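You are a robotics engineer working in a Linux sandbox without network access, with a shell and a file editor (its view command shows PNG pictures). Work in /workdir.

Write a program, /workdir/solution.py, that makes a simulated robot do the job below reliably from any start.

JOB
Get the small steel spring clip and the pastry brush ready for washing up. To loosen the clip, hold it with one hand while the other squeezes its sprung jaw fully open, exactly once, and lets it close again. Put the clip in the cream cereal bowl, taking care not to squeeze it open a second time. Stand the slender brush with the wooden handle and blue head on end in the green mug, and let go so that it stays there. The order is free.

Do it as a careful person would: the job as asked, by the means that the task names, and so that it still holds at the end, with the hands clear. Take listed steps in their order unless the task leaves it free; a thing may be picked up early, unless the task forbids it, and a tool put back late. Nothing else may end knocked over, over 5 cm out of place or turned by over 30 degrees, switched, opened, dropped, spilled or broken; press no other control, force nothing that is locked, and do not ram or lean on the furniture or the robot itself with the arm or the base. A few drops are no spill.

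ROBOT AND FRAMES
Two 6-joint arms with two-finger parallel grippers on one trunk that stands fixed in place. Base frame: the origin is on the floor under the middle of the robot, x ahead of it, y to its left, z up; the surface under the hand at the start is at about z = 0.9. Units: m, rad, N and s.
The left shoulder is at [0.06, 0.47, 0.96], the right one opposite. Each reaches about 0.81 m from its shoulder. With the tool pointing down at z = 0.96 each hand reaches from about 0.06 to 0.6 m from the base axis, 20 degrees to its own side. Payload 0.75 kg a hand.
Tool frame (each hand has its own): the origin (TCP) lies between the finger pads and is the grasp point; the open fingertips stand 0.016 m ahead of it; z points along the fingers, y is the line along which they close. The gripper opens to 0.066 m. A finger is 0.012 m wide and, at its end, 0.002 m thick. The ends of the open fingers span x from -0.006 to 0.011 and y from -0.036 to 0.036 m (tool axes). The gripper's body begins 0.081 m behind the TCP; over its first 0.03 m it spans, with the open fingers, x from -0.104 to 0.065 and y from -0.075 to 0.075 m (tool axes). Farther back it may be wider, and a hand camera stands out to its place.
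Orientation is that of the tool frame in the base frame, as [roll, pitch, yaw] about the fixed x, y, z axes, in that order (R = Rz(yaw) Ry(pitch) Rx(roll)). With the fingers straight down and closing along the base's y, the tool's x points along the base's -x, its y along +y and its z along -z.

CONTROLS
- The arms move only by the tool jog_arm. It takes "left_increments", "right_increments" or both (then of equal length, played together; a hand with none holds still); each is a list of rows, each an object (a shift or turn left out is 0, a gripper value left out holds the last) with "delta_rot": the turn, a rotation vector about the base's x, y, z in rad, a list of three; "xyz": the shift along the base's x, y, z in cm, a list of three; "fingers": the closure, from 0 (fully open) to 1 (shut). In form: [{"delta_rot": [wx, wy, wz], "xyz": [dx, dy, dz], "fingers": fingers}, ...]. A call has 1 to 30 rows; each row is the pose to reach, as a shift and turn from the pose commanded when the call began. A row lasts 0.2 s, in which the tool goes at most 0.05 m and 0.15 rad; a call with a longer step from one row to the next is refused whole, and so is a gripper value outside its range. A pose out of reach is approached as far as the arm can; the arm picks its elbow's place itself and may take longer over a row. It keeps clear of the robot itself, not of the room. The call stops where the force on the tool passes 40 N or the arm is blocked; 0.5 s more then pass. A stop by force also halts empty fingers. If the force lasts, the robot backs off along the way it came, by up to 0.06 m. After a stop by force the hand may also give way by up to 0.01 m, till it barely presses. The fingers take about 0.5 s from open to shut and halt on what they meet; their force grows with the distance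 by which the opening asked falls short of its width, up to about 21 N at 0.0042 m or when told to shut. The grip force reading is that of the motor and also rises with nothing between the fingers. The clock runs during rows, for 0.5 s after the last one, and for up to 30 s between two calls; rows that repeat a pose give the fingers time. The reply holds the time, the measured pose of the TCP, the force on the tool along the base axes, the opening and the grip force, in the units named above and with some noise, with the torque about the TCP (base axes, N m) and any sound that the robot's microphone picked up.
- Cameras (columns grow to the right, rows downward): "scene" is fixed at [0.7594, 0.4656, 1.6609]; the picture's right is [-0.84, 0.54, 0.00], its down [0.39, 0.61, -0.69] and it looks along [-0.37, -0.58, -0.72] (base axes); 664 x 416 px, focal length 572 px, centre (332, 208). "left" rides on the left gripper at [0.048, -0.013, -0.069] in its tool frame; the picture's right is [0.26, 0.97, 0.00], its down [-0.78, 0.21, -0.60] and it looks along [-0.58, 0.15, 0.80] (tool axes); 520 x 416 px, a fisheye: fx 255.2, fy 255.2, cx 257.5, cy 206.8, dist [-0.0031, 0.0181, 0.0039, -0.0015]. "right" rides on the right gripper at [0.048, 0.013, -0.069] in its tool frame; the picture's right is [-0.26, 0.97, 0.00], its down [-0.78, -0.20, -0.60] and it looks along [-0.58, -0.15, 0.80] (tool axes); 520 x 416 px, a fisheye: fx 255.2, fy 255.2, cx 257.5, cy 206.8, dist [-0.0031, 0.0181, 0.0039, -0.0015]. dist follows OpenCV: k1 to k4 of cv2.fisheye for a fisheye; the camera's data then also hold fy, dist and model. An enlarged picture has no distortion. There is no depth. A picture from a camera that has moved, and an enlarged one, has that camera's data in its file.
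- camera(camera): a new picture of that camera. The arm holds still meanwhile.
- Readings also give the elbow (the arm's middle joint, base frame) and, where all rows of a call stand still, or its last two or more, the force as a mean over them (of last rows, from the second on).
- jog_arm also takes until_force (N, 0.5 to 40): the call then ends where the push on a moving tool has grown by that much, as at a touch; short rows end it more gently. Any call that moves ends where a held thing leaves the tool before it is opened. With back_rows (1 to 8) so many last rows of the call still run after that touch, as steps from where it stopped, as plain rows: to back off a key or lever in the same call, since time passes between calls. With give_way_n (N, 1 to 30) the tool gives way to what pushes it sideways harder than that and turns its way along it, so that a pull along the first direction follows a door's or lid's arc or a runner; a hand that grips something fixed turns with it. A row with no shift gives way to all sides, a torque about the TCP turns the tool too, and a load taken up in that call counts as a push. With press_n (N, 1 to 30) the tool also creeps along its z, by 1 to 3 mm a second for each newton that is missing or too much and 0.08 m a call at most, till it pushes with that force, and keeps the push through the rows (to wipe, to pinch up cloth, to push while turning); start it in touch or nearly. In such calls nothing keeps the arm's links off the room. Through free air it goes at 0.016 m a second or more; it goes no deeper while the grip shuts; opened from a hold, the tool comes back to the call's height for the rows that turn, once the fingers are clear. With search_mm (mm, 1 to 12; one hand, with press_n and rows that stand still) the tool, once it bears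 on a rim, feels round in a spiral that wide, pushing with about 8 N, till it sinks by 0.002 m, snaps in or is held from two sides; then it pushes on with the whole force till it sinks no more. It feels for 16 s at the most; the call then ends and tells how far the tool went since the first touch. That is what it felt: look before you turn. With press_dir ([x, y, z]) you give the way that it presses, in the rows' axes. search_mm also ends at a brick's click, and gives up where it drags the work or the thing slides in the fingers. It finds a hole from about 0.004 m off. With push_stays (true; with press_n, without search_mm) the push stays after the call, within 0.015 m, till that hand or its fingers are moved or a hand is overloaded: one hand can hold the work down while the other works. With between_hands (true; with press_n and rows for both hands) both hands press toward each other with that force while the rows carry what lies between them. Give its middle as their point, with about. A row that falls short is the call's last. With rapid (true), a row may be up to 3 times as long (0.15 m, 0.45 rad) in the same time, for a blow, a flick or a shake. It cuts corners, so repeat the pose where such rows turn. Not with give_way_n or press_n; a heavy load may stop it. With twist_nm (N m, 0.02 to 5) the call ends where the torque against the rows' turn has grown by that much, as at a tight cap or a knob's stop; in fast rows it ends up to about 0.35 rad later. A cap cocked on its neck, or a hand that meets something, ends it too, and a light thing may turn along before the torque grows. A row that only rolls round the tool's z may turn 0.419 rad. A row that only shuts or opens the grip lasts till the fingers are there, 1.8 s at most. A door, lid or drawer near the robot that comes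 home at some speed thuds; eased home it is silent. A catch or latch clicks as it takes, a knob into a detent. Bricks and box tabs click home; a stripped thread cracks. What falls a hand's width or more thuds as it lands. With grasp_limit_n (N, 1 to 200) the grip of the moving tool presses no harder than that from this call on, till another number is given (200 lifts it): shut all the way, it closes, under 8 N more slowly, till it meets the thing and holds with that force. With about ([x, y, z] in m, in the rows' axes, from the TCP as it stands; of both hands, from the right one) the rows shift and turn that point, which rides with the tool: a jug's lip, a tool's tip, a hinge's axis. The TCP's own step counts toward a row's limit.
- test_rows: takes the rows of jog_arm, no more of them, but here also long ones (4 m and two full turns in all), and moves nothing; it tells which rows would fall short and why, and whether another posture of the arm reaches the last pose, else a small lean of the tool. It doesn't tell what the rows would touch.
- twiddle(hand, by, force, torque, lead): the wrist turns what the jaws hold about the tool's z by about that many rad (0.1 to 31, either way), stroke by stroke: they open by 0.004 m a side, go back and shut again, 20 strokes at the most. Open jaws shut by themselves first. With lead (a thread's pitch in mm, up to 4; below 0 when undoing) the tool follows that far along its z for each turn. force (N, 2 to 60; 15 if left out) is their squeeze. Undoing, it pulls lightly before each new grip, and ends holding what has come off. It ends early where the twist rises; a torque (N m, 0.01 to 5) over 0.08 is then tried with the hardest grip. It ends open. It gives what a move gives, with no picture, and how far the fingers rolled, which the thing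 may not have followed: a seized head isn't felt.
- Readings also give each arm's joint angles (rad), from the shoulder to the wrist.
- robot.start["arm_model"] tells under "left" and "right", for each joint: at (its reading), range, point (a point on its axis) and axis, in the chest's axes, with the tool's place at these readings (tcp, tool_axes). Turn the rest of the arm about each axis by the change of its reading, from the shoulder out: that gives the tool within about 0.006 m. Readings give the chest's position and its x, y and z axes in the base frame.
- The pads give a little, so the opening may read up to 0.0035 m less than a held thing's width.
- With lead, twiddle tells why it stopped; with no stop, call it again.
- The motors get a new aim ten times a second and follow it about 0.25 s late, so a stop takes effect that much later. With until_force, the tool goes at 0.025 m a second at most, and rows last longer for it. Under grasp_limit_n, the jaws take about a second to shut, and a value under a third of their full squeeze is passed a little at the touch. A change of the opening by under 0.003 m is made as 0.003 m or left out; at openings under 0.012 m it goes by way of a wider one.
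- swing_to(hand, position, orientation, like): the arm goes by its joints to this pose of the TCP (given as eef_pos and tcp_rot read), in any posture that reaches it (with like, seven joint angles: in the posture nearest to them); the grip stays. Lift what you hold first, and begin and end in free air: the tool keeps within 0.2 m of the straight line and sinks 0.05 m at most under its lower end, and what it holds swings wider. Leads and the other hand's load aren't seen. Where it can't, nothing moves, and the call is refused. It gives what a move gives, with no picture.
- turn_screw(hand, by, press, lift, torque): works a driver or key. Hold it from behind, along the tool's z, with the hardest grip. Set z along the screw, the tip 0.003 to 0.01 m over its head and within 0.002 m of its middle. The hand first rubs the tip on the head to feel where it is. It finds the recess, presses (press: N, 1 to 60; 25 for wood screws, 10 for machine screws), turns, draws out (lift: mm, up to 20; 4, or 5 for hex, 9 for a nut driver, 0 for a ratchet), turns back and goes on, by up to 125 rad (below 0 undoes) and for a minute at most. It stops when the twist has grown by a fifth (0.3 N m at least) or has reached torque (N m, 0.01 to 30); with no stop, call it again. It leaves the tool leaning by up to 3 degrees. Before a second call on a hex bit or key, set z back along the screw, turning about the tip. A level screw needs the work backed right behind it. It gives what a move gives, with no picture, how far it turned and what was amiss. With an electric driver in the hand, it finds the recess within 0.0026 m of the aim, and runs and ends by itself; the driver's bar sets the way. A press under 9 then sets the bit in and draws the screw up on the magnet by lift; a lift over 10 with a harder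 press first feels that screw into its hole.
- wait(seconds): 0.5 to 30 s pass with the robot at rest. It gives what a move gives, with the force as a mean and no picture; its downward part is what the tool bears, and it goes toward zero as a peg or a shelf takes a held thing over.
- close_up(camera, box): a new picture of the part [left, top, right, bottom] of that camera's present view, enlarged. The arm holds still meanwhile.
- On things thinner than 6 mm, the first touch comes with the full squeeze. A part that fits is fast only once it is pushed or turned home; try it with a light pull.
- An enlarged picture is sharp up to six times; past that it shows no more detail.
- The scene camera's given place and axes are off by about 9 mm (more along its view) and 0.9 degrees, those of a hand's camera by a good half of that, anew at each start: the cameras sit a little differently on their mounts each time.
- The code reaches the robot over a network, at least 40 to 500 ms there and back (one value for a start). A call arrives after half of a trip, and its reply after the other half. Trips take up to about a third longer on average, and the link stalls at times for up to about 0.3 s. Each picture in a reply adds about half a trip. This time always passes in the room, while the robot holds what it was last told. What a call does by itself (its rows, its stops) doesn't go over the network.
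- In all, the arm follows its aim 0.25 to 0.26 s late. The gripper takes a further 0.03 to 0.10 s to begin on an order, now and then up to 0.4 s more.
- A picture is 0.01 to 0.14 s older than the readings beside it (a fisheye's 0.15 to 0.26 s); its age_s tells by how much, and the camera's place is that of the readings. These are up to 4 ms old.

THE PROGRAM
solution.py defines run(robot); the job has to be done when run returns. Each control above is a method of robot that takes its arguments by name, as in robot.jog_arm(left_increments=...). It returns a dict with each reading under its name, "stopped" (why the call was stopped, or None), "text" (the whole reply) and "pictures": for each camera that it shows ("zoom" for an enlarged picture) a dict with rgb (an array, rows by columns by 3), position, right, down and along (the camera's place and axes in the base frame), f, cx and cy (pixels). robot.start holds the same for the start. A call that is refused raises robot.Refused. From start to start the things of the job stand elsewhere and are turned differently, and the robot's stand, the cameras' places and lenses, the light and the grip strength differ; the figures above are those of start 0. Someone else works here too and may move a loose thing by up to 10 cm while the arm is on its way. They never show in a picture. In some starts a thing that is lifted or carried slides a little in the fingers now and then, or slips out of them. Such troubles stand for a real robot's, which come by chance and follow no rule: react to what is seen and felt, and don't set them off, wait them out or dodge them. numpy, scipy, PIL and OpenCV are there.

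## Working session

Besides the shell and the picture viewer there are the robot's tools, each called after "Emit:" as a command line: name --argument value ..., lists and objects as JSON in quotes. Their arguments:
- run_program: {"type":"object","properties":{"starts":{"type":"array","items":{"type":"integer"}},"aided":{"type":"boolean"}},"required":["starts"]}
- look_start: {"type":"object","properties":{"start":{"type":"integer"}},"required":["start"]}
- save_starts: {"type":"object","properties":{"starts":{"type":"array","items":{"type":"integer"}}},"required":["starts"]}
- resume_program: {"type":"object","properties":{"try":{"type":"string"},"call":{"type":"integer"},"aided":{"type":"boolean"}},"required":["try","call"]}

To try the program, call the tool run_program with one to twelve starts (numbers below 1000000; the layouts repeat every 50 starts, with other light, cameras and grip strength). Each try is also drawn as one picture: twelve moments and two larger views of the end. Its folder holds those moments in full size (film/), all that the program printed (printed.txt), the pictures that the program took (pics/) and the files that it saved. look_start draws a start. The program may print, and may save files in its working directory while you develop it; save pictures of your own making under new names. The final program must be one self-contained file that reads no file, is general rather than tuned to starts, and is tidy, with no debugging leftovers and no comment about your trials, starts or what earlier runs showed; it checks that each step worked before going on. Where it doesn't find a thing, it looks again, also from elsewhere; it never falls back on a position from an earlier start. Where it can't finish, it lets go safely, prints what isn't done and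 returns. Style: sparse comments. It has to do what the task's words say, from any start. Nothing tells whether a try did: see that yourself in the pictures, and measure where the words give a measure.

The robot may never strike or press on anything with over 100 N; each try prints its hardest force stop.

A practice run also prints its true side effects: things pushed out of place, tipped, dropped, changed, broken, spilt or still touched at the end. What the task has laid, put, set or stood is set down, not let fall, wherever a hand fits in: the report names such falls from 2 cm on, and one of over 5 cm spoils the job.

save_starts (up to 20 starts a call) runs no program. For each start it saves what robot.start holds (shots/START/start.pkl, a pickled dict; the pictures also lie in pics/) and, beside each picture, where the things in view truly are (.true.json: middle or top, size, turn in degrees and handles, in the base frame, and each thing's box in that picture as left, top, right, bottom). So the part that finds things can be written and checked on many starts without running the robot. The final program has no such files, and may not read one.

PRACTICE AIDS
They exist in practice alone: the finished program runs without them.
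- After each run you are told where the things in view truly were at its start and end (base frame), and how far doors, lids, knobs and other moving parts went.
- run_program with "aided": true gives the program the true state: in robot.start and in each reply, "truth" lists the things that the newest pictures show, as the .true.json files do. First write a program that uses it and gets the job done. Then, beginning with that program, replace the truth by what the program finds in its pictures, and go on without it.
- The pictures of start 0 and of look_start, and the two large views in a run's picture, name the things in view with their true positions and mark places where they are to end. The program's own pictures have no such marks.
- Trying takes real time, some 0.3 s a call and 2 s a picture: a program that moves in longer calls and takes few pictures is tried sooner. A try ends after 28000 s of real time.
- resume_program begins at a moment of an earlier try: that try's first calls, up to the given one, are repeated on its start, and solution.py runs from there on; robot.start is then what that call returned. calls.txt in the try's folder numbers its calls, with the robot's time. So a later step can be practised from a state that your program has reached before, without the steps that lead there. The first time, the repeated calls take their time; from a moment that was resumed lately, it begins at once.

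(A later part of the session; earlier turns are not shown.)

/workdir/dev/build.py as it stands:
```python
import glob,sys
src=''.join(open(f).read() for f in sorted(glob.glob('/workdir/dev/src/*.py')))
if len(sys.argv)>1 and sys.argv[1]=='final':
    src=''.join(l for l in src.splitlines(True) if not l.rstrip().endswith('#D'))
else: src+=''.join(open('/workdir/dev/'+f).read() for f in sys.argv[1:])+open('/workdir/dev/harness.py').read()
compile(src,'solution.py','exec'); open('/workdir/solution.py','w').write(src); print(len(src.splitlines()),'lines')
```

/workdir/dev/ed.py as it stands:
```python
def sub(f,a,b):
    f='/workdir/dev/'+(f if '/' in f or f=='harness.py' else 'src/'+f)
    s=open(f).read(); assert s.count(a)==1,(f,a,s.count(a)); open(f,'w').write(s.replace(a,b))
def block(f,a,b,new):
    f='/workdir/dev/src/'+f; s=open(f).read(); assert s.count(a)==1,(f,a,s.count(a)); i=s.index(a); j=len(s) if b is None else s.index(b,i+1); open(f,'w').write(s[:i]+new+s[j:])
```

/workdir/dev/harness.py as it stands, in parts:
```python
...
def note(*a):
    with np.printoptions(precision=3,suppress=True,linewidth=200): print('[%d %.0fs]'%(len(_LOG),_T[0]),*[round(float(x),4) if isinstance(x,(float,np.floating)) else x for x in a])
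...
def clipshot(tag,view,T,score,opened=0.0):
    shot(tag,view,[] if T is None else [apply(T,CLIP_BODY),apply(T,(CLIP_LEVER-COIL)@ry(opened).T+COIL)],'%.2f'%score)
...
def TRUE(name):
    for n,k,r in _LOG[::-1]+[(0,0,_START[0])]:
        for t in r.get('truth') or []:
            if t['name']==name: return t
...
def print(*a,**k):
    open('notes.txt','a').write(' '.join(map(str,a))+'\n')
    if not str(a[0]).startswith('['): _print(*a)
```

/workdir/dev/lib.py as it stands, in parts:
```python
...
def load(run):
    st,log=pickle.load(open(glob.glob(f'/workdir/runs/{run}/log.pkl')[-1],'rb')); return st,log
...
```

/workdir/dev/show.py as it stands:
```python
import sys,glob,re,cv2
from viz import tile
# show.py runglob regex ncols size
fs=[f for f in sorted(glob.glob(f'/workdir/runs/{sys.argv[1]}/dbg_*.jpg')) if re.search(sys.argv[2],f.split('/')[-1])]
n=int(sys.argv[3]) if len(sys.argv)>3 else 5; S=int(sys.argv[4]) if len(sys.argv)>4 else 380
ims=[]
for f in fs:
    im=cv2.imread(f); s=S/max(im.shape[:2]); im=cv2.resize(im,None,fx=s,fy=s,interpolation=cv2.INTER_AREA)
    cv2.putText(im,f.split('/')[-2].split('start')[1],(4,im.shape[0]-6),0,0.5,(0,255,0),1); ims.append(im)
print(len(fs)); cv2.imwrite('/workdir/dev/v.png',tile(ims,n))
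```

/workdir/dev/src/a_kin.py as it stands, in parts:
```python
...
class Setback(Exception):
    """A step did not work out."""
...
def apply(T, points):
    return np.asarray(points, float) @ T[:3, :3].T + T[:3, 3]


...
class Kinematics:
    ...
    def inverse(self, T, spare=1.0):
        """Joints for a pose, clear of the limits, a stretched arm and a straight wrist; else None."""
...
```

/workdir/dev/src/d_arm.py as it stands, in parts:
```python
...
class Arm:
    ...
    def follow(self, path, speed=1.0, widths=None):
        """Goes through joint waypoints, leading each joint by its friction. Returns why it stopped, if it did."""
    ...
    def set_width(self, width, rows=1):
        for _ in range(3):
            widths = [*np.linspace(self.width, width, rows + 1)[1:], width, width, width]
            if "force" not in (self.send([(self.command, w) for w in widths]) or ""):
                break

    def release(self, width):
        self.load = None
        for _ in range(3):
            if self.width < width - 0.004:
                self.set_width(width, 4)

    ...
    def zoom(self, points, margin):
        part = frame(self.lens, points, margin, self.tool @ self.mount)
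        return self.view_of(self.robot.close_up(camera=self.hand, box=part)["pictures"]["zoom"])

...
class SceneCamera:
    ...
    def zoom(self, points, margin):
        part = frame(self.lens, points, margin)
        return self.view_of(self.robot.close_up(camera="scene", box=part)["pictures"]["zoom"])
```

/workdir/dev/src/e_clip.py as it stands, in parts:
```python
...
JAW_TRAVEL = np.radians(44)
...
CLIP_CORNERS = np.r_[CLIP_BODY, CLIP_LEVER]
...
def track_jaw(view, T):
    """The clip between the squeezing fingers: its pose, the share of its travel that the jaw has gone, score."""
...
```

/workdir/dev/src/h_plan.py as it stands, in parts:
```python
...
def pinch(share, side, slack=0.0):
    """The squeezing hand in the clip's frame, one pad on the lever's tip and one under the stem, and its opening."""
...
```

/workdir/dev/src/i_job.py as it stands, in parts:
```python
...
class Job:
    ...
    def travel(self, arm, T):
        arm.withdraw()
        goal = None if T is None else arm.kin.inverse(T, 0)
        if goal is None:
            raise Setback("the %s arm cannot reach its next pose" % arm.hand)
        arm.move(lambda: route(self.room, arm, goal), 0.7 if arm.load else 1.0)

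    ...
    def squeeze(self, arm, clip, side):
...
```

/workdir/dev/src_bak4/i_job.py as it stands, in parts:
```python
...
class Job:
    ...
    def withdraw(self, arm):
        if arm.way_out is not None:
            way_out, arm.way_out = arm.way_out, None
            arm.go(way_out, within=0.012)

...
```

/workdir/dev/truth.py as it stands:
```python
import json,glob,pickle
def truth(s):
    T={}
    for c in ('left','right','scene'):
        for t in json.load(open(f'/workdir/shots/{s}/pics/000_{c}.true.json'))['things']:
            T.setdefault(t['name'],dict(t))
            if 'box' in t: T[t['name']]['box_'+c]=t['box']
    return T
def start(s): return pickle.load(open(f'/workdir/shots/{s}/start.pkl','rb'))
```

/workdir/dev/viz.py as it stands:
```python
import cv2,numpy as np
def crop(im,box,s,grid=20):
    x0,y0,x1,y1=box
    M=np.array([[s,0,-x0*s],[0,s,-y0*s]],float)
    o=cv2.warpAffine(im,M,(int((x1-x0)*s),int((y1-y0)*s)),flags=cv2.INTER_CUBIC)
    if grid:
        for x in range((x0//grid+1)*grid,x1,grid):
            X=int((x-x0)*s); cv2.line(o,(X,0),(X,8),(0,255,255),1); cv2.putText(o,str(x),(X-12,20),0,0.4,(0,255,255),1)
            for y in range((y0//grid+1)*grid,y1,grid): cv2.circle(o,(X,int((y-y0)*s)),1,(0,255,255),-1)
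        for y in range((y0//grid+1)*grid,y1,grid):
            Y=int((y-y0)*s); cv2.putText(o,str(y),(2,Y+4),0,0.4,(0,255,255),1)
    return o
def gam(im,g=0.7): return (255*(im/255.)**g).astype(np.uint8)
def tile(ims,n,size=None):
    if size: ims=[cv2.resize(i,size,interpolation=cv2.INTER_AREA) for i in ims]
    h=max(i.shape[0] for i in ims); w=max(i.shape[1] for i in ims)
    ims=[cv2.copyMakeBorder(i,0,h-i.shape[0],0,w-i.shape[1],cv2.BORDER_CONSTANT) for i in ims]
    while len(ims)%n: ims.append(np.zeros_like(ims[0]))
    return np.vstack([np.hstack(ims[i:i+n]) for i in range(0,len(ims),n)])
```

```bash
cd /workdir/dev; export OMP_NUM_THREADS=1 OPENBLAS_NUM_THREADS=1; python - <<'EOF'
from lib import *
st,log=load('022_start2407')
for i in range(34,53):
    n,k,r=log[i]; t={t['name']:t for t in r.get('truth') or []}
    print(i+1,n,r.get('time'),r.get('left_gripper_width'),r.get('left_grip_force'),r.get('right_gripper_width'),r.get('right_grip_force'),t.get('clip jaw',{}).get('now'),t.get('wire hanging clip',{}).get('centre'),r.get('heard'),[round(x.get('fingers',-1),3) for x in k.get('left_increments',[])])
print(log[40][2]['text'])
EOF
for f in /workdir/runs/0{12,13,14,15,16,17,18,19,21,22}_*/notes.txt; do grep -H -A2 'SOUND\|held thing left' $f | grep -B2 ' close \| jaw \| full ' | grep 'SOUND\|STOPPED\| close ' | cut -c14-170; done | head -60; python show.py 022_start2407 'jaw|meet' 3 500
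```

```text
35 jog_arm 86.7 0.0561 0.0 0.0116 33.1 -20.0 [0.341, 0.172, 1.042] None [-1, -1, -1, -1, -1]
36 jog_arm 88.5 0.0347 2.3 0.0116 32.7 -9.8 [0.34, 0.17, 1.042] None [0.458, 0.458, 0.458, 0.458, 0.458, 0.458]
37 jog_arm 90.3 0.03 1.2 0.0116 33.0 -1.2 [0.341, 0.169, 1.043] None [0.518, 0.518, 0.518, 0.518, 0.518, 0.518]
38 jog_arm 92.1 0.0261 2.2 0.0116 33.1 5.4 [0.341, 0.168, 1.043] None [0.58, 0.58, 0.58, 0.58, 0.58, 0.58]
39 close_up None None None None None 5.3 [0.341, 0.168, 1.043] None []
40 jog_arm 94.8 0.0215 3.9 0.0116 33.4 17.3 [0.342, 0.168, 1.043] None [0.644, 0.644, 0.644, 0.644, 0.644, 0.644]
41 jog_arm 96.4 0.0182 4.2 0.0116 33.0 19.4 [0.344, 0.17, 1.042] thud [0.709, 0.709, 0.709, 0.709, 0.709, 0.709]
42 close_up None None None None None 19.4 [0.344, 0.17, 1.042] None []
43 jog_arm 99.1 0.0158 4.3 0.0116 32.4 24.0 [0.344, 0.171, 1.042] None [0.775, 0.775, 0.775, 0.775, 0.775, 0.775]
44 jog_arm 100.7 0.0149 33.5 0.0116 32.8 24.0 [0.344, 0.171, 1.042] None [1.0, 1.0, 1.0, 1.0]
45 close_up None None None None None 24.0 [0.344, 0.171, 1.042] None []
46 jog_arm 103.5 0.0218 2.7 0.0116 33.0 13.3 [0.344, 0.171, 1.042] None [0.679, 0.679, 0.679, 0.679, 0.679, 0.679]
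47 jog_arm 105.5 0.0248 1.8 0.0116 32.8 7.7 [0.344, 0.171, 1.042] None [0.614, 0.614, 0.614, 0.614, 0.614, 0.614, 0.614]
48 jog_arm 107.2 0.0297 0.9 0.0116 33.2 -1.2 [0.344, 0.171, 1.043] None [0.55, 0.55, 0.55, 0.55, 0.55, 0.55]
49 jog_arm 109.0 0.034 1.2 0.0116 33.2 -9.8 [0.345, 0.171, 1.043] None [0.488, 0.488, 0.488, 0.488, 0.488, 0.488]
50 jog_arm 110.8 0.037 1.1 0.0116 32.8 -14.8 [0.345, 0.17, 1.043] None [0.428, 0.428, 0.428, 0.428, 0.428, 0.428]
51 jog_arm 112.6 0.0561 0.0 0.0116 33.0 -20.0 [0.345, 0.17, 1.043] None [0.158, 0.158, 0.158, 0.158, 0.158, 0.158]
52 jog_arm 115.6 0.0561 0.0 0.0116 32.8 -20.0 [0.345, 0.17, 1.043] None [-1, -1, -1, -1, -1, -1, -1, -1, -1, -1, -1, -1]
53 jog_arm 118.7 0.0561 0.1 0.0116 32.9 -20.0 [0.345, 0.171, 1.043] None [-1, -1, -1, -1, -1, -1, -1, -1, -1, -1, -1, -1]
time: 96.4
left_eef_pos: [0.3483, 0.1697, 1.049]
left_tcp_rot: [-2.699, 0.459, -3.093]
left_force: [-0.4, 1.0, -1.4]
left_torque: [-0.16, -0.18, 0.02]
left_gripper_width: 0.0182
left_grip_force: 4.2
left_joint angles: [0.819, -0.182, 0.0, 1.937, -0.04, 0.759, 0.782]
left_elbow: [0.0631, 0.4669, 1.2659]
right_eef_pos: [0.3875, 0.1531, 1.0592]
right_tcp_rot: [1.958, 0.211, -3.014]
right_force: [-6.8, -8.7, -3.5]
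right_torque: [0.22, -0.04, -0.34]
right_gripper_width: 0.0116
right_grip_force: 33.0
right_joint angles: [0.916, 0.77, 0.0, 0.806, 1.021, 0.775, 0.182]
right_elbow: [0.213, -0.27, 1.1341]
left joints allow a turn about the tool's z of: [3.84, -2.269]
chest position: [0.0001, 0.0001, 0.9598]
chest axes: [[1.0, 0.0, 0.0], [0.0, 1.0, 0.0], [0.0, 0.0, 1.0]]
heard: thud
stopped in row 3 (left hand): the held thing left the tool; the commanded pose is now the measured one
/012_start15/notes.txt:[73 176s] STOPPED stopped in row 4 (right hand): the held thing left the tool; the commanded pose is now the measured one
/012_start15/notes.txt:[73 176s] SOUND heard thud
/012_start15/notes.txt-[73 176s] close 0.8333 0.0212 0.0185 0.0122 [ 2.182 -1.243 -0.323]
/012_start22/notes.txt:[60 136s] SOUND heard thud
/012_start22/notes.txt-[60 136s] close 0.8333 0.0212 0.0184 0.0116 [0.708 1.165 0.209]
/012_start26/notes.txt:[96 226s] SOUND heard thud
/012_start26/notes.txt-[96 226s] close 0.8333 0.0212 0.0184 0.0114 [-0.841  0.2   -1.152]
/012_start29/notes.txt:[45 97s] STOPPED stopped in row 4 (right hand): the held thing left the tool; the commanded pose is now the measured one
/012_start29/notes.txt-[45 97s] close 0.1667 0.0377 0.0344 0.012 [0.852 0.483 2.885]
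/012_start29/notes.txt:[46 99s] STOPPED stopped in row 5 (right hand): the held thing left the tool; the commanded pose is now the measured one
/012_start29/notes.txt-[46 99s] close 0.3333 0.0338 0.0316 0.012 [1.856 0.296 3.003]
/012_start29/notes.txt:[47 100s] STOPPED stopped in row 4 (right hand): the held thing left the tool; the commanded pose is now the measured one
/012_start29/notes.txt-[47 100s] close 0.5 0.0297 0.0272 0.0123 [ 2.931 -0.766  0.376]
/012_start29/notes.txt:[49 104s] SOUND heard thud
/012_start29/notes.txt-[49 104s] close 0.6667 0.0255 0.0244 0.0123 [ 0.248 -0.104 -1.9  ]
/012_start29/notes.txt:[50 105s] STOPPED stopped in row 4 (right hand): the held thing left the tool; the commanded pose is now the measured one
/012_start29/notes.txt-[50 105s] close 0.8333 0.0212 0.0193 0.0123 [-0.435  0.857 -2.329]
/012_start36/notes.txt:[44 108s] SOUND heard thud
/012_start36/notes.txt-[44 108s] close 0.8333 0.0212 0.0177 0.012 [0.602 0.098 0.621]
/012_start39/notes.txt:[39 90s] STOPPED stopped in row 2 (right hand): the held thing left the tool; the commanded pose is now the measured one
/012_start39/notes.txt:[39 90s] SOUND heard thud
/012_start39/notes.txt-[39 90s] close 0.8333 0.0212 0.0183 0.012 [ 0.288  1.282 -1.183]
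/012_start4/notes.txt:[59 123s] STOPPED stopped in row 3 (right hand): the held thing left the tool; the commanded pose is now the measured one
/012_start4/notes.txt-[59 123s] close 0.6667 0.0255 0.0223 0.0118 [-0.835  0.739  0.564]
/012_start4/notes.txt:[60 124s] STOPPED stopped in row 2 (right hand): the held thing left the tool; the commanded pose is now the measured one
/012_start4/notes.txt:[60 124s] SOUND heard thud
/012_start4/notes.txt-[60 124s] close 0.8333 0.0212 0.0175 0.0118 [ 0.363 -0.126 -0.77 ]
/012_start7/notes.txt:[58 149s] STOPPED stopped in row 2 (right hand): the held thing left the tool; the commanded pose is now the measured one
/012_start7/notes.txt-[58 149s] close 0.5 0.0297 0.0288 0.012 [-0.263  1.208  0.251]
/012_start7/notes.txt:[60 152s] SOUND heard thud
/012_start7/notes.txt-[60 152s] close 0.6667 0.0255 0.0227 0.012 [-1.313  0.384 -0.143]
/012_start7/notes.txt-[61 154s] close 0.8333 0.0212 0.0176 0.012 [-0.009  0.595 -2.209]
/013_start14/notes.txt:[44 96s] SOUND heard thud
/013_start14/notes.txt-[44 96s] close 0.6667 0.0255 0.0235 0.0116 [-1.082 -0.649 -0.494]
/013_start14/notes.txt-[45 98s] close 0.8333 0.0212 0.0173 0.0116 [-0.712 -0.155 -1.818]
/013_start14/notes.txt:[47 101s] STOPPED stopped in row 4 (left hand): the held thing left the tool; the commanded pose is now the measured one
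/013_start14/notes.txt-[47 101s] close 1.0 0.0168 0.0146 0.0116 [ 0.601 -1.049  0.471]
/013_start15/notes.txt:[94 237s] SOUND heard thud
/013_start15/notes.txt-[94 237s] close 0.3333 0.0338 0.0322 0.0118 [-2.585  1.141 -0.849]
/013_start15/notes.txt:[95 239s] SOUND heard thud
/013_start15/notes.txt-[95 239s] close 0.5 0.0297 0.0278 0.0118 [-1.423  0.427 -0.688]
/013_start26/notes.txt:[71 181s] SOUND heard thud
/013_start26/notes.txt-[71 181s] close 0.8333 0.0212 0.0186 0.0116 [ 0.737 -0.088  1.158]
/013_start27/notes.txt:[67 168s] STOPPED stopped in row 2 (right hand): the held thing left the tool; the commanded pose is now the measured one
/013_start27/notes.txt:[67 168s] SOUND heard thud
/013_start27/notes.txt-[67 168s] close 0.6667 0.0255 0.019 0.0112 [ 1.692 -1.647 -0.935]
/013_start27/notes.txt:[68 169s] STOPPED stopped in row 2 (right hand): the held thing left the tool; the commanded pose is now the measured one
/013_start27/notes.txt-[68 169s] close 0.8333 0.0212 0.0177 0.0112 [ 1.134 -1.608 -2.115]
/013_start31/notes.txt:[48 107s] STOPPED stopped in row 3 (right hand): the held thing left the tool; the commanded pose is now the measured one
/013_start31/notes.txt-[48 107s] close 0.6667 0.0255 0.0228 0.0113 [-1.423  0.383 -0.943]
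/013_start31/notes.txt-[49 109s] close 0.8333 0.0212 0.0178 0.0113 [-1.138  0.163 -2.62 ]
/013_start31/notes.txt:[51 112s] STOPPED stopped in row 5 (right hand): the held thing left the tool; the commanded pose is now the measured one
/013_start31/notes.txt-[51 112s] close 1.0 0.0168 0.0142 0.0113 [-1.409  1.483 -2.247]
/013_start32/notes.txt:[44 97s] SOUND heard thud
/013_start32/notes.txt-[44 97s] close 0.3333 0.0338 0.0306 0.0115 [ 0.076  1.201 -2.065]
/013_start32/notes.txt-[45 98s] close 0.5 0.0297 0.0274 0.0115 [-0.708  1.589 -0.906]
/013_start32/notes.txt:[47 101s] STOPPED stopped in row 3 (left hand): the held thing left the tool; the commanded pose is now the measured one
/013_start32/notes.txt-[47 101s] close 0.6667 0.0255 0.023 0.0115 [ 0.606  1.296 -0.088]
/013_start32/notes.txt:[48 103s] STOPPED stopped in row 5 (left hand): the held thing left the tool; the commanded pose is now the measured one
/013_start32/notes.txt-[48 103s] close 0.8333 0.0212 0.0166 0.0115 [ 1.949  3.952 -2.76 ]
6
```

View /workdir/dev/v.png

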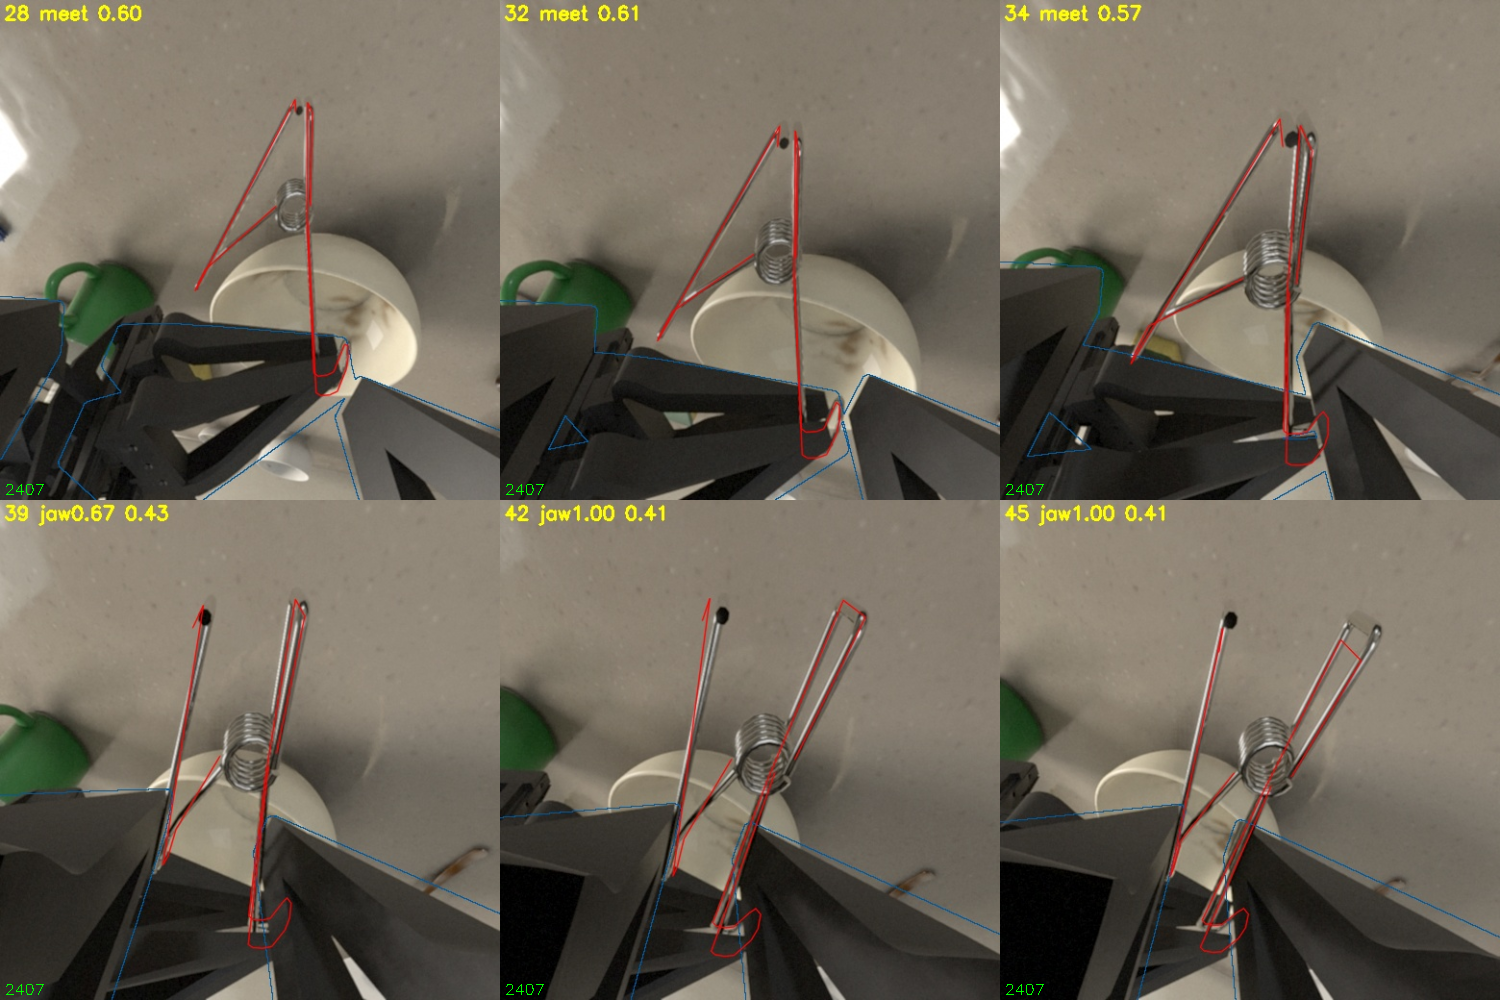

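```bash
cd /workdir/dev; export OMP_NUM_THREADS=1 OPENBLAS_NUM_THREADS=1; cat > jaw.py <<'EOF'
from lib import *
import sys
for d in sorted(sum([glob.glob('/workdir/runs/%s/log.pkl'%g) for g in sys.argv[1:]],[])):
    run=d.split('/')[-2]; st,log=load(run); seq=[]; last=-20
    for i,(n,k,r) in enumerate(log):
        t=[t.get('now') for t in r.get('truth') or [] if t['name']=='clip jaw']
        if t and (t[0]>-19.9 or last>-19.9):
            seq.append('%.0f%s%s%s'%(t[0],'p' if n!='jog_arm' else '','T' if r.get('heard') else '','L' if 'held' in (r.get('stopped') or '') else ''))
        if t: last=t[0]
    print(run,' '.join(seq))
EOF
python jaw.py '01[2-9]*' '02[12]*'
```

```text
012_start15 -10 -4 3 3p 16 22TL 22p 24 24 24p 18 6 -2 -10 -16 -20
012_start22 -14 -2 6 6p 10 18T 18p 24 24 24p 14 5 -1 -11 -16 -20
012_start26 -6 -2 8 8p 14 24T 24p 24 24 24p 18 12 2 -4 -11 -20
012_start29 -9L -5L 2L 2p 10T 18L 18p 23 24 24p 16 7 -0 -8 -16 -20
012_start36 -10 -4 9 9p 14 24T 24p 24 24 24p 16 10 1 -7 -11 -20
012_start39 -13 -1 6 6p 14 20TL 19p 24 24 24p 14 11 2 -7 -13 -20
012_start4 -11 -1 5 4p 14L 24TL 24p 24 24 24p 14 8 1 -6 -14 -20
012_start7 -8 -2 3L 5p 14T 24 24p 24 24 24p 18 9 1 -4 -12 -20
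013_start14 -9 -3 6 6p 10T 21 21p 24L 24 24p 13 4 1 -8 -15 -20
013_start15 -7 -7T 3T 3p 14 24 24p 24 24 24p 18 8 1 -6 -14 -20
013_start26 -6 -1 6 6p 14 21T 21p 24 24 24p 16 12 -0 -4 -12 -20
013_start27 -6 1 7 7p 24TL 24L 24p 24 24 24p 18 11 -0 -8 -15 -20
013_start31 -6 -1 5 5p 12L 21 20p 24L 24 24p 11 7 -5 -14 -20
013_start32 -11 -1T 5 5p 18L 24L 24p 24 24 24p 15 6 2 -8 -17 -20
013_start43 -7 0 6 6p 16 24TL 24p 24 24 24p 18 10 4 -6 -14 -20
013_start47 -5 1 6 6p 13L 24TL 24p 24 24 24p 14 13 1 -6 -12 -20
014_start11 -14 -11 4T 4p 15 24L 24p 24 24 24p 17 5 -3 -8 -16 -20
014_start12 -6 0 6 6p 14 21T 21p 24 24 24p 16 9 1 -8 -10 -20
014_start16 -7 -2 4 4p 12 24TL 24p 24 24 24p 18 6 0 -8 -16 -20
014_start17 -8 1 8 8p 16 24TL 24p 24 24 24p 19 9 1 -7 -15 -20
014_start18 -10 -0 8 8p 14 24T 24p 24 24 24p 20 13 3 -7 -13 -20
014_start20 -11 -2 4T 4p 12 21 21p 24 24 24p 15 11 2 -3 -13 -20
014_start23 -10 -5 4 4p 12T 20 20p 24 24 24p 13 7 -3 -10 -15 -20
014_start24 -13 -5 1 1p 9L 23T 23p 24 24 24p 13 5 -3 -9 -19 -20
014_start31 -12 -1 4 4p 20L 24TL 24p 24 24 24p 16 7 -6 -11 -19 -20
014_start5 -5 -6 6 6p 11 18 18p 24T 24 24p 13 6 -3 -10 -18 -20
014_start6 -14 -6 7 6p 18T 18L 18p 24 24 24p 16 7 -2 -10 -16 -20
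014_start9 -11 -1 4 4p 15T 24L 24p 24 24 24p 17 10 -0 -7 -13 -20
015_start28 -16 -7L -2 -2p 5L 9L 9p 17TL 24 24p 7 4 -4 -9 -16 -20
015_start30 -8 -2 6 6p 9L 24TL 24p 24 24 24p 19L -20T
015_start33 -7 -3 8 8p 14 23T 23p 24 24 24p 19 10 2 -5 -9 -20
015_start34 -8 -6 3 3p 9 17 17p 24T 24 24p 8 3 -14 -20L
016_start30 -9 -4 5 5p 14 20T 20p 24L 24 24p 15 9 -0 -4 -15 -20
016_start34 -9 -2 5 5p 14 20T 20p 24 24 24p 14 7 6 -5 -14 -20
016_start35 -8 -2 6 6p 14 18 18p 24T 24 24p 15 9 1 -6 -13 -20
016_start37 -12 1 4 4p 12 21T 21p 24L 24 24p 16 6 -1 -7 -14 -20
016_start38 -14 -5 6 6p 13 24TL 24p 24 24 24p 15 9 0 -6 -16 -20
016_start40 -10 -3 5 5p 16T 24 24p 24 24 24p 17 8 -0 -6 -10 -20
017_start34 
017_start41 -10 -4 6 6p 14 22T 22p 24 24 24p 17 9 1 -5 -12 -20
017_start44 -11 -2 6 6p 15 22T 22p 24 24 24p 18 8 2 -6 -11 -20
017_start45 -8 -2 6 6p 14 23T 23p 24 24 24p 20 9 0 -7 -12 -20
018_start46 -13 3 6 6p 16 22TL 22p 24 24 24p 14 8 -2 -8 -16 -20
018_start48 -7 -4 11T 11p 14 23 23p 24 24 24p 24 15 8 -2 -11 -20
018_start49 -13 -2 8 8p 14 22T 22p 24 24 24p 18 11 4 -5 -10 -20
018_start50 -10 -3 6 6p 14 20 20p 24T 24 24p 16 9 3 -5 -12 -20
018_start51 -7 0 4 4p 16 24T 24p 24 24 24p 24 13 5 -0 -15 -20
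018_start53 -12 2 4 4p 13 24T 24p 24 24 24p 21 14 6 -5 -8 -20
018_start60 -6 -1 4 4p 13 18 18p 24T 24 24p 15 2 -4 -10 -20
018_start69 -12 -3 9 9p 15 24T 24p 24 24 24p 19 12 5 -5 -14 -20
018_start75 -12 -5 4 4p 10L 17TL 17p 24 24 24p 14 4 -3 -9 -17 -20
018_start84 -10 -2 6 6p 12L 19T 19p 24 24 24p 17 10 -1 -6 -15 -20
018_start92 -8 -2 5 5p 14 21 21p 24T 24 24p 17 4 -8 -10 -18 -20
018_start95 -8 -4 5 5p 15 24T 24p 24 24 24p 18 9 2 -6 -13 -20
019_start52 -8 0 4 4p 13 18 18p 24T 24 24p 21 13 8 -1 -13 -20
019_start58 -8 -4 6 6p 14 21TL 21p 24 24 24p 19 8 -1 -9 -16 -20
019_start71 -7 2L 7 7p 12T 22 22p 24 24 24p 14 13 2 -4 -12 -20
019_start78 -12 0 7 6p 13 23T 23p 24 24 24p 19 8 2 -5 -13 -20
019_start80 -10 4 5 5p 12 22T 22p 24 24 24p 18 13 3 -5 -13 -20
019_start85 -6 -3 9 9p 14 24T 24p 24 24 24p 17 8 2 -6 -15 -20
019_start87 -12 -0 2 2p 11 18 18p 24T 24 24p 17 8 -2 -10 -14 -20
019_start88 -8 -1 7 7p 13T 21 21p 24 24 24p 16 12 3 -5 -12 -20
021_start215 -4 -4 3 3p 14 17 17p 24T 24 24p 16 11 5 1 -3 -20
021_start433 -6 2 9L 9p 16T 22 22p 24 24 24p 19 9 1 -3 -10 -20
022_start2002 -11 -3 4 4p 12T 24 24p 24 24 24p 16 10 4 -4 -13 -20
022_start2103 -7 -4 4 4p 13 24T 24p 24 24 24p 24 9 1 -6 -16 -20
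022_start2205 -8 -3 6 6p 10TL 24 24p 24 24 24p 18 5 -2 -7 -14 -20
022_start2306 -9 -0 7 7p 17 24TL 24p 24 24 24p 18 8 2 -6 -13 -20
022_start2407 -10 -1 5 5p 17 19TL 19p 24 24 24p 13 8 -1 -10 -15 -20
022_start2509 -9 1 7 7p 11 20T 20p 24L 24 24p 12 5 -3 -9 -14 -20
022_start2610 -11 -1 7 7p 16 22T 22p 24 24 24p 16 8 2 -7 -15 -20
022_start2711 -6 -2 6 6p 14TL 24L 24p 24 24 24p 12 6 -2 -9 -17 -20
022_start2813 -8 -1 8 8p 15 24T 24p 24 24 24p 17 11 4 -5 -4 -20
022_start2914 -13 -5 3 3p 10 18L 18p 24TL 24 24p 15 3 -4 -11 -20
022_start3025 -12 -2 6 6p 16T 19 19p 24 24 24p 14 7 1 -8 -14 -20
022_start433 -10 -1 4 4p 15 21T 21p 24 24 24p 16 5 -3 -12 -20
```

```bash
cd /workdir/dev; cat > e1.py <<'EOF'
from ed import *
block('i_job.py','    def squeeze(self, arm, clip, side):','    def put_in_bowl','''    def squeeze(self, arm, clip, side):
        """Opens the jaw and lets it close, with no halt in the first half of its travel, where it could bounce."""
        def work(goal, widths):
            """Hand and fingers go in step, from where the fingers are to this sixth of the travel."""
            now = np.argmin(np.abs(widths - arm.width))
            steps = list(range(goal, now, 1 if goal < now else -1))[::-1] or [goal]
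            path = [arm.kin.inverse(clip @ poses[step], -0.3) for step in steps]
            arm.follow([arm.q if q is None else q for q in path], 0.3, list(widths[steps]))
            note('close', steps, arm.width, arm.other.width, 1e3 * (arm.tool - clip @ poses[goal])[:3, 3])  #D

        def opened():
            view = arm.zoom(apply(clip, CLIP_CORNERS), 0.008)
            T, share, score = track_jaw(view, clip); clipshot('jaw%.2f' % share, view, T, score, share * JAW_TRAVEL); note('jaw', share, score, (TRUE('clip jaw') or {}).get('now')); return share  #D
            return track_jaw(view, clip)[1]

        poses, spans = map(np.array, zip(*[pinch(step / 6, side) for step in range(7)]))
        closing, opening = spans - 0.002, np.r_[spans[0] + 0.014, spans[1:]]
        try:
            work(4, closing)
            if opened() < 0.1:
                raise Setback("the fingers missed the lever")
            work(5, closing)
            work(6, closing)
            seen = opened()
            arm.set_width(0.0)
            note('full', arm.width)  #D
            self.squeezed = seen > 0.9 or 0.0105 < arm.width < 0.018 or opened() > 0.9
        finally:
            work(4, opening)
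            work(0, opening)
            arm.release(opening[0])
        arm.withdraw()
        if not self.squeezed:
            raise Setback("the jaw did not open fully")

''')
EOF
python e1.py; python build.py; grep -h ' jaw ' /workdir/runs/0{18,19,21,22}*/notes.txt | awk '{print $4, int($6)}' | sort | uniq -c | sort -k3n -k2n | awk '{printf "%s@%s x%s; ",$2,$3,$1}'; echo; grep -h ' full ' /workdir/runs/0{18,19,21,22}*/notes.txt | awk '{print $4}' | sort | tr '\n' ' '
```

```text
1966 lines
0.5@2 x1; 0.5@3 x4; 0.5@4 x8; 0.5@5 x4; 0.6667@5 x2; 0.3333@6 x1; 0.5@6 x2; 0.6667@6 x2; 0.3333@7 x1; 0.6667@7 x4; 0.6667@8 x3; 0.6667@9 x1; 0.6667@10 x1; 0.8333@17 x5; 0.8333@18 x2; 0.8333@19 x1; 1.0@19 x2; 0.8333@20 x2; 1.0@20 x2; 0.8333@21 x3; 1.0@21 x1; 0.8333@22 x1; 1.0@22 x2; 0.8333@23 x1; 1.0@23 x5; 0.8333@24 x1; 1.0@24 x40; 
0.0144 0.0145 0.0145 0.0147 0.0147 0.0147 0.0148 0.0149 0.015 0.0154 0.0154 0.0155 0.0158 0.0158 0.0158 0.016 0.016 0.016 0.016 0.016 0.016 0.016 0.0161 0.0162 0.0162 0.0162 0.0162 0.0162 0.0163 0.0163 0.0163 0.0163 0.0163 0.0164 
```

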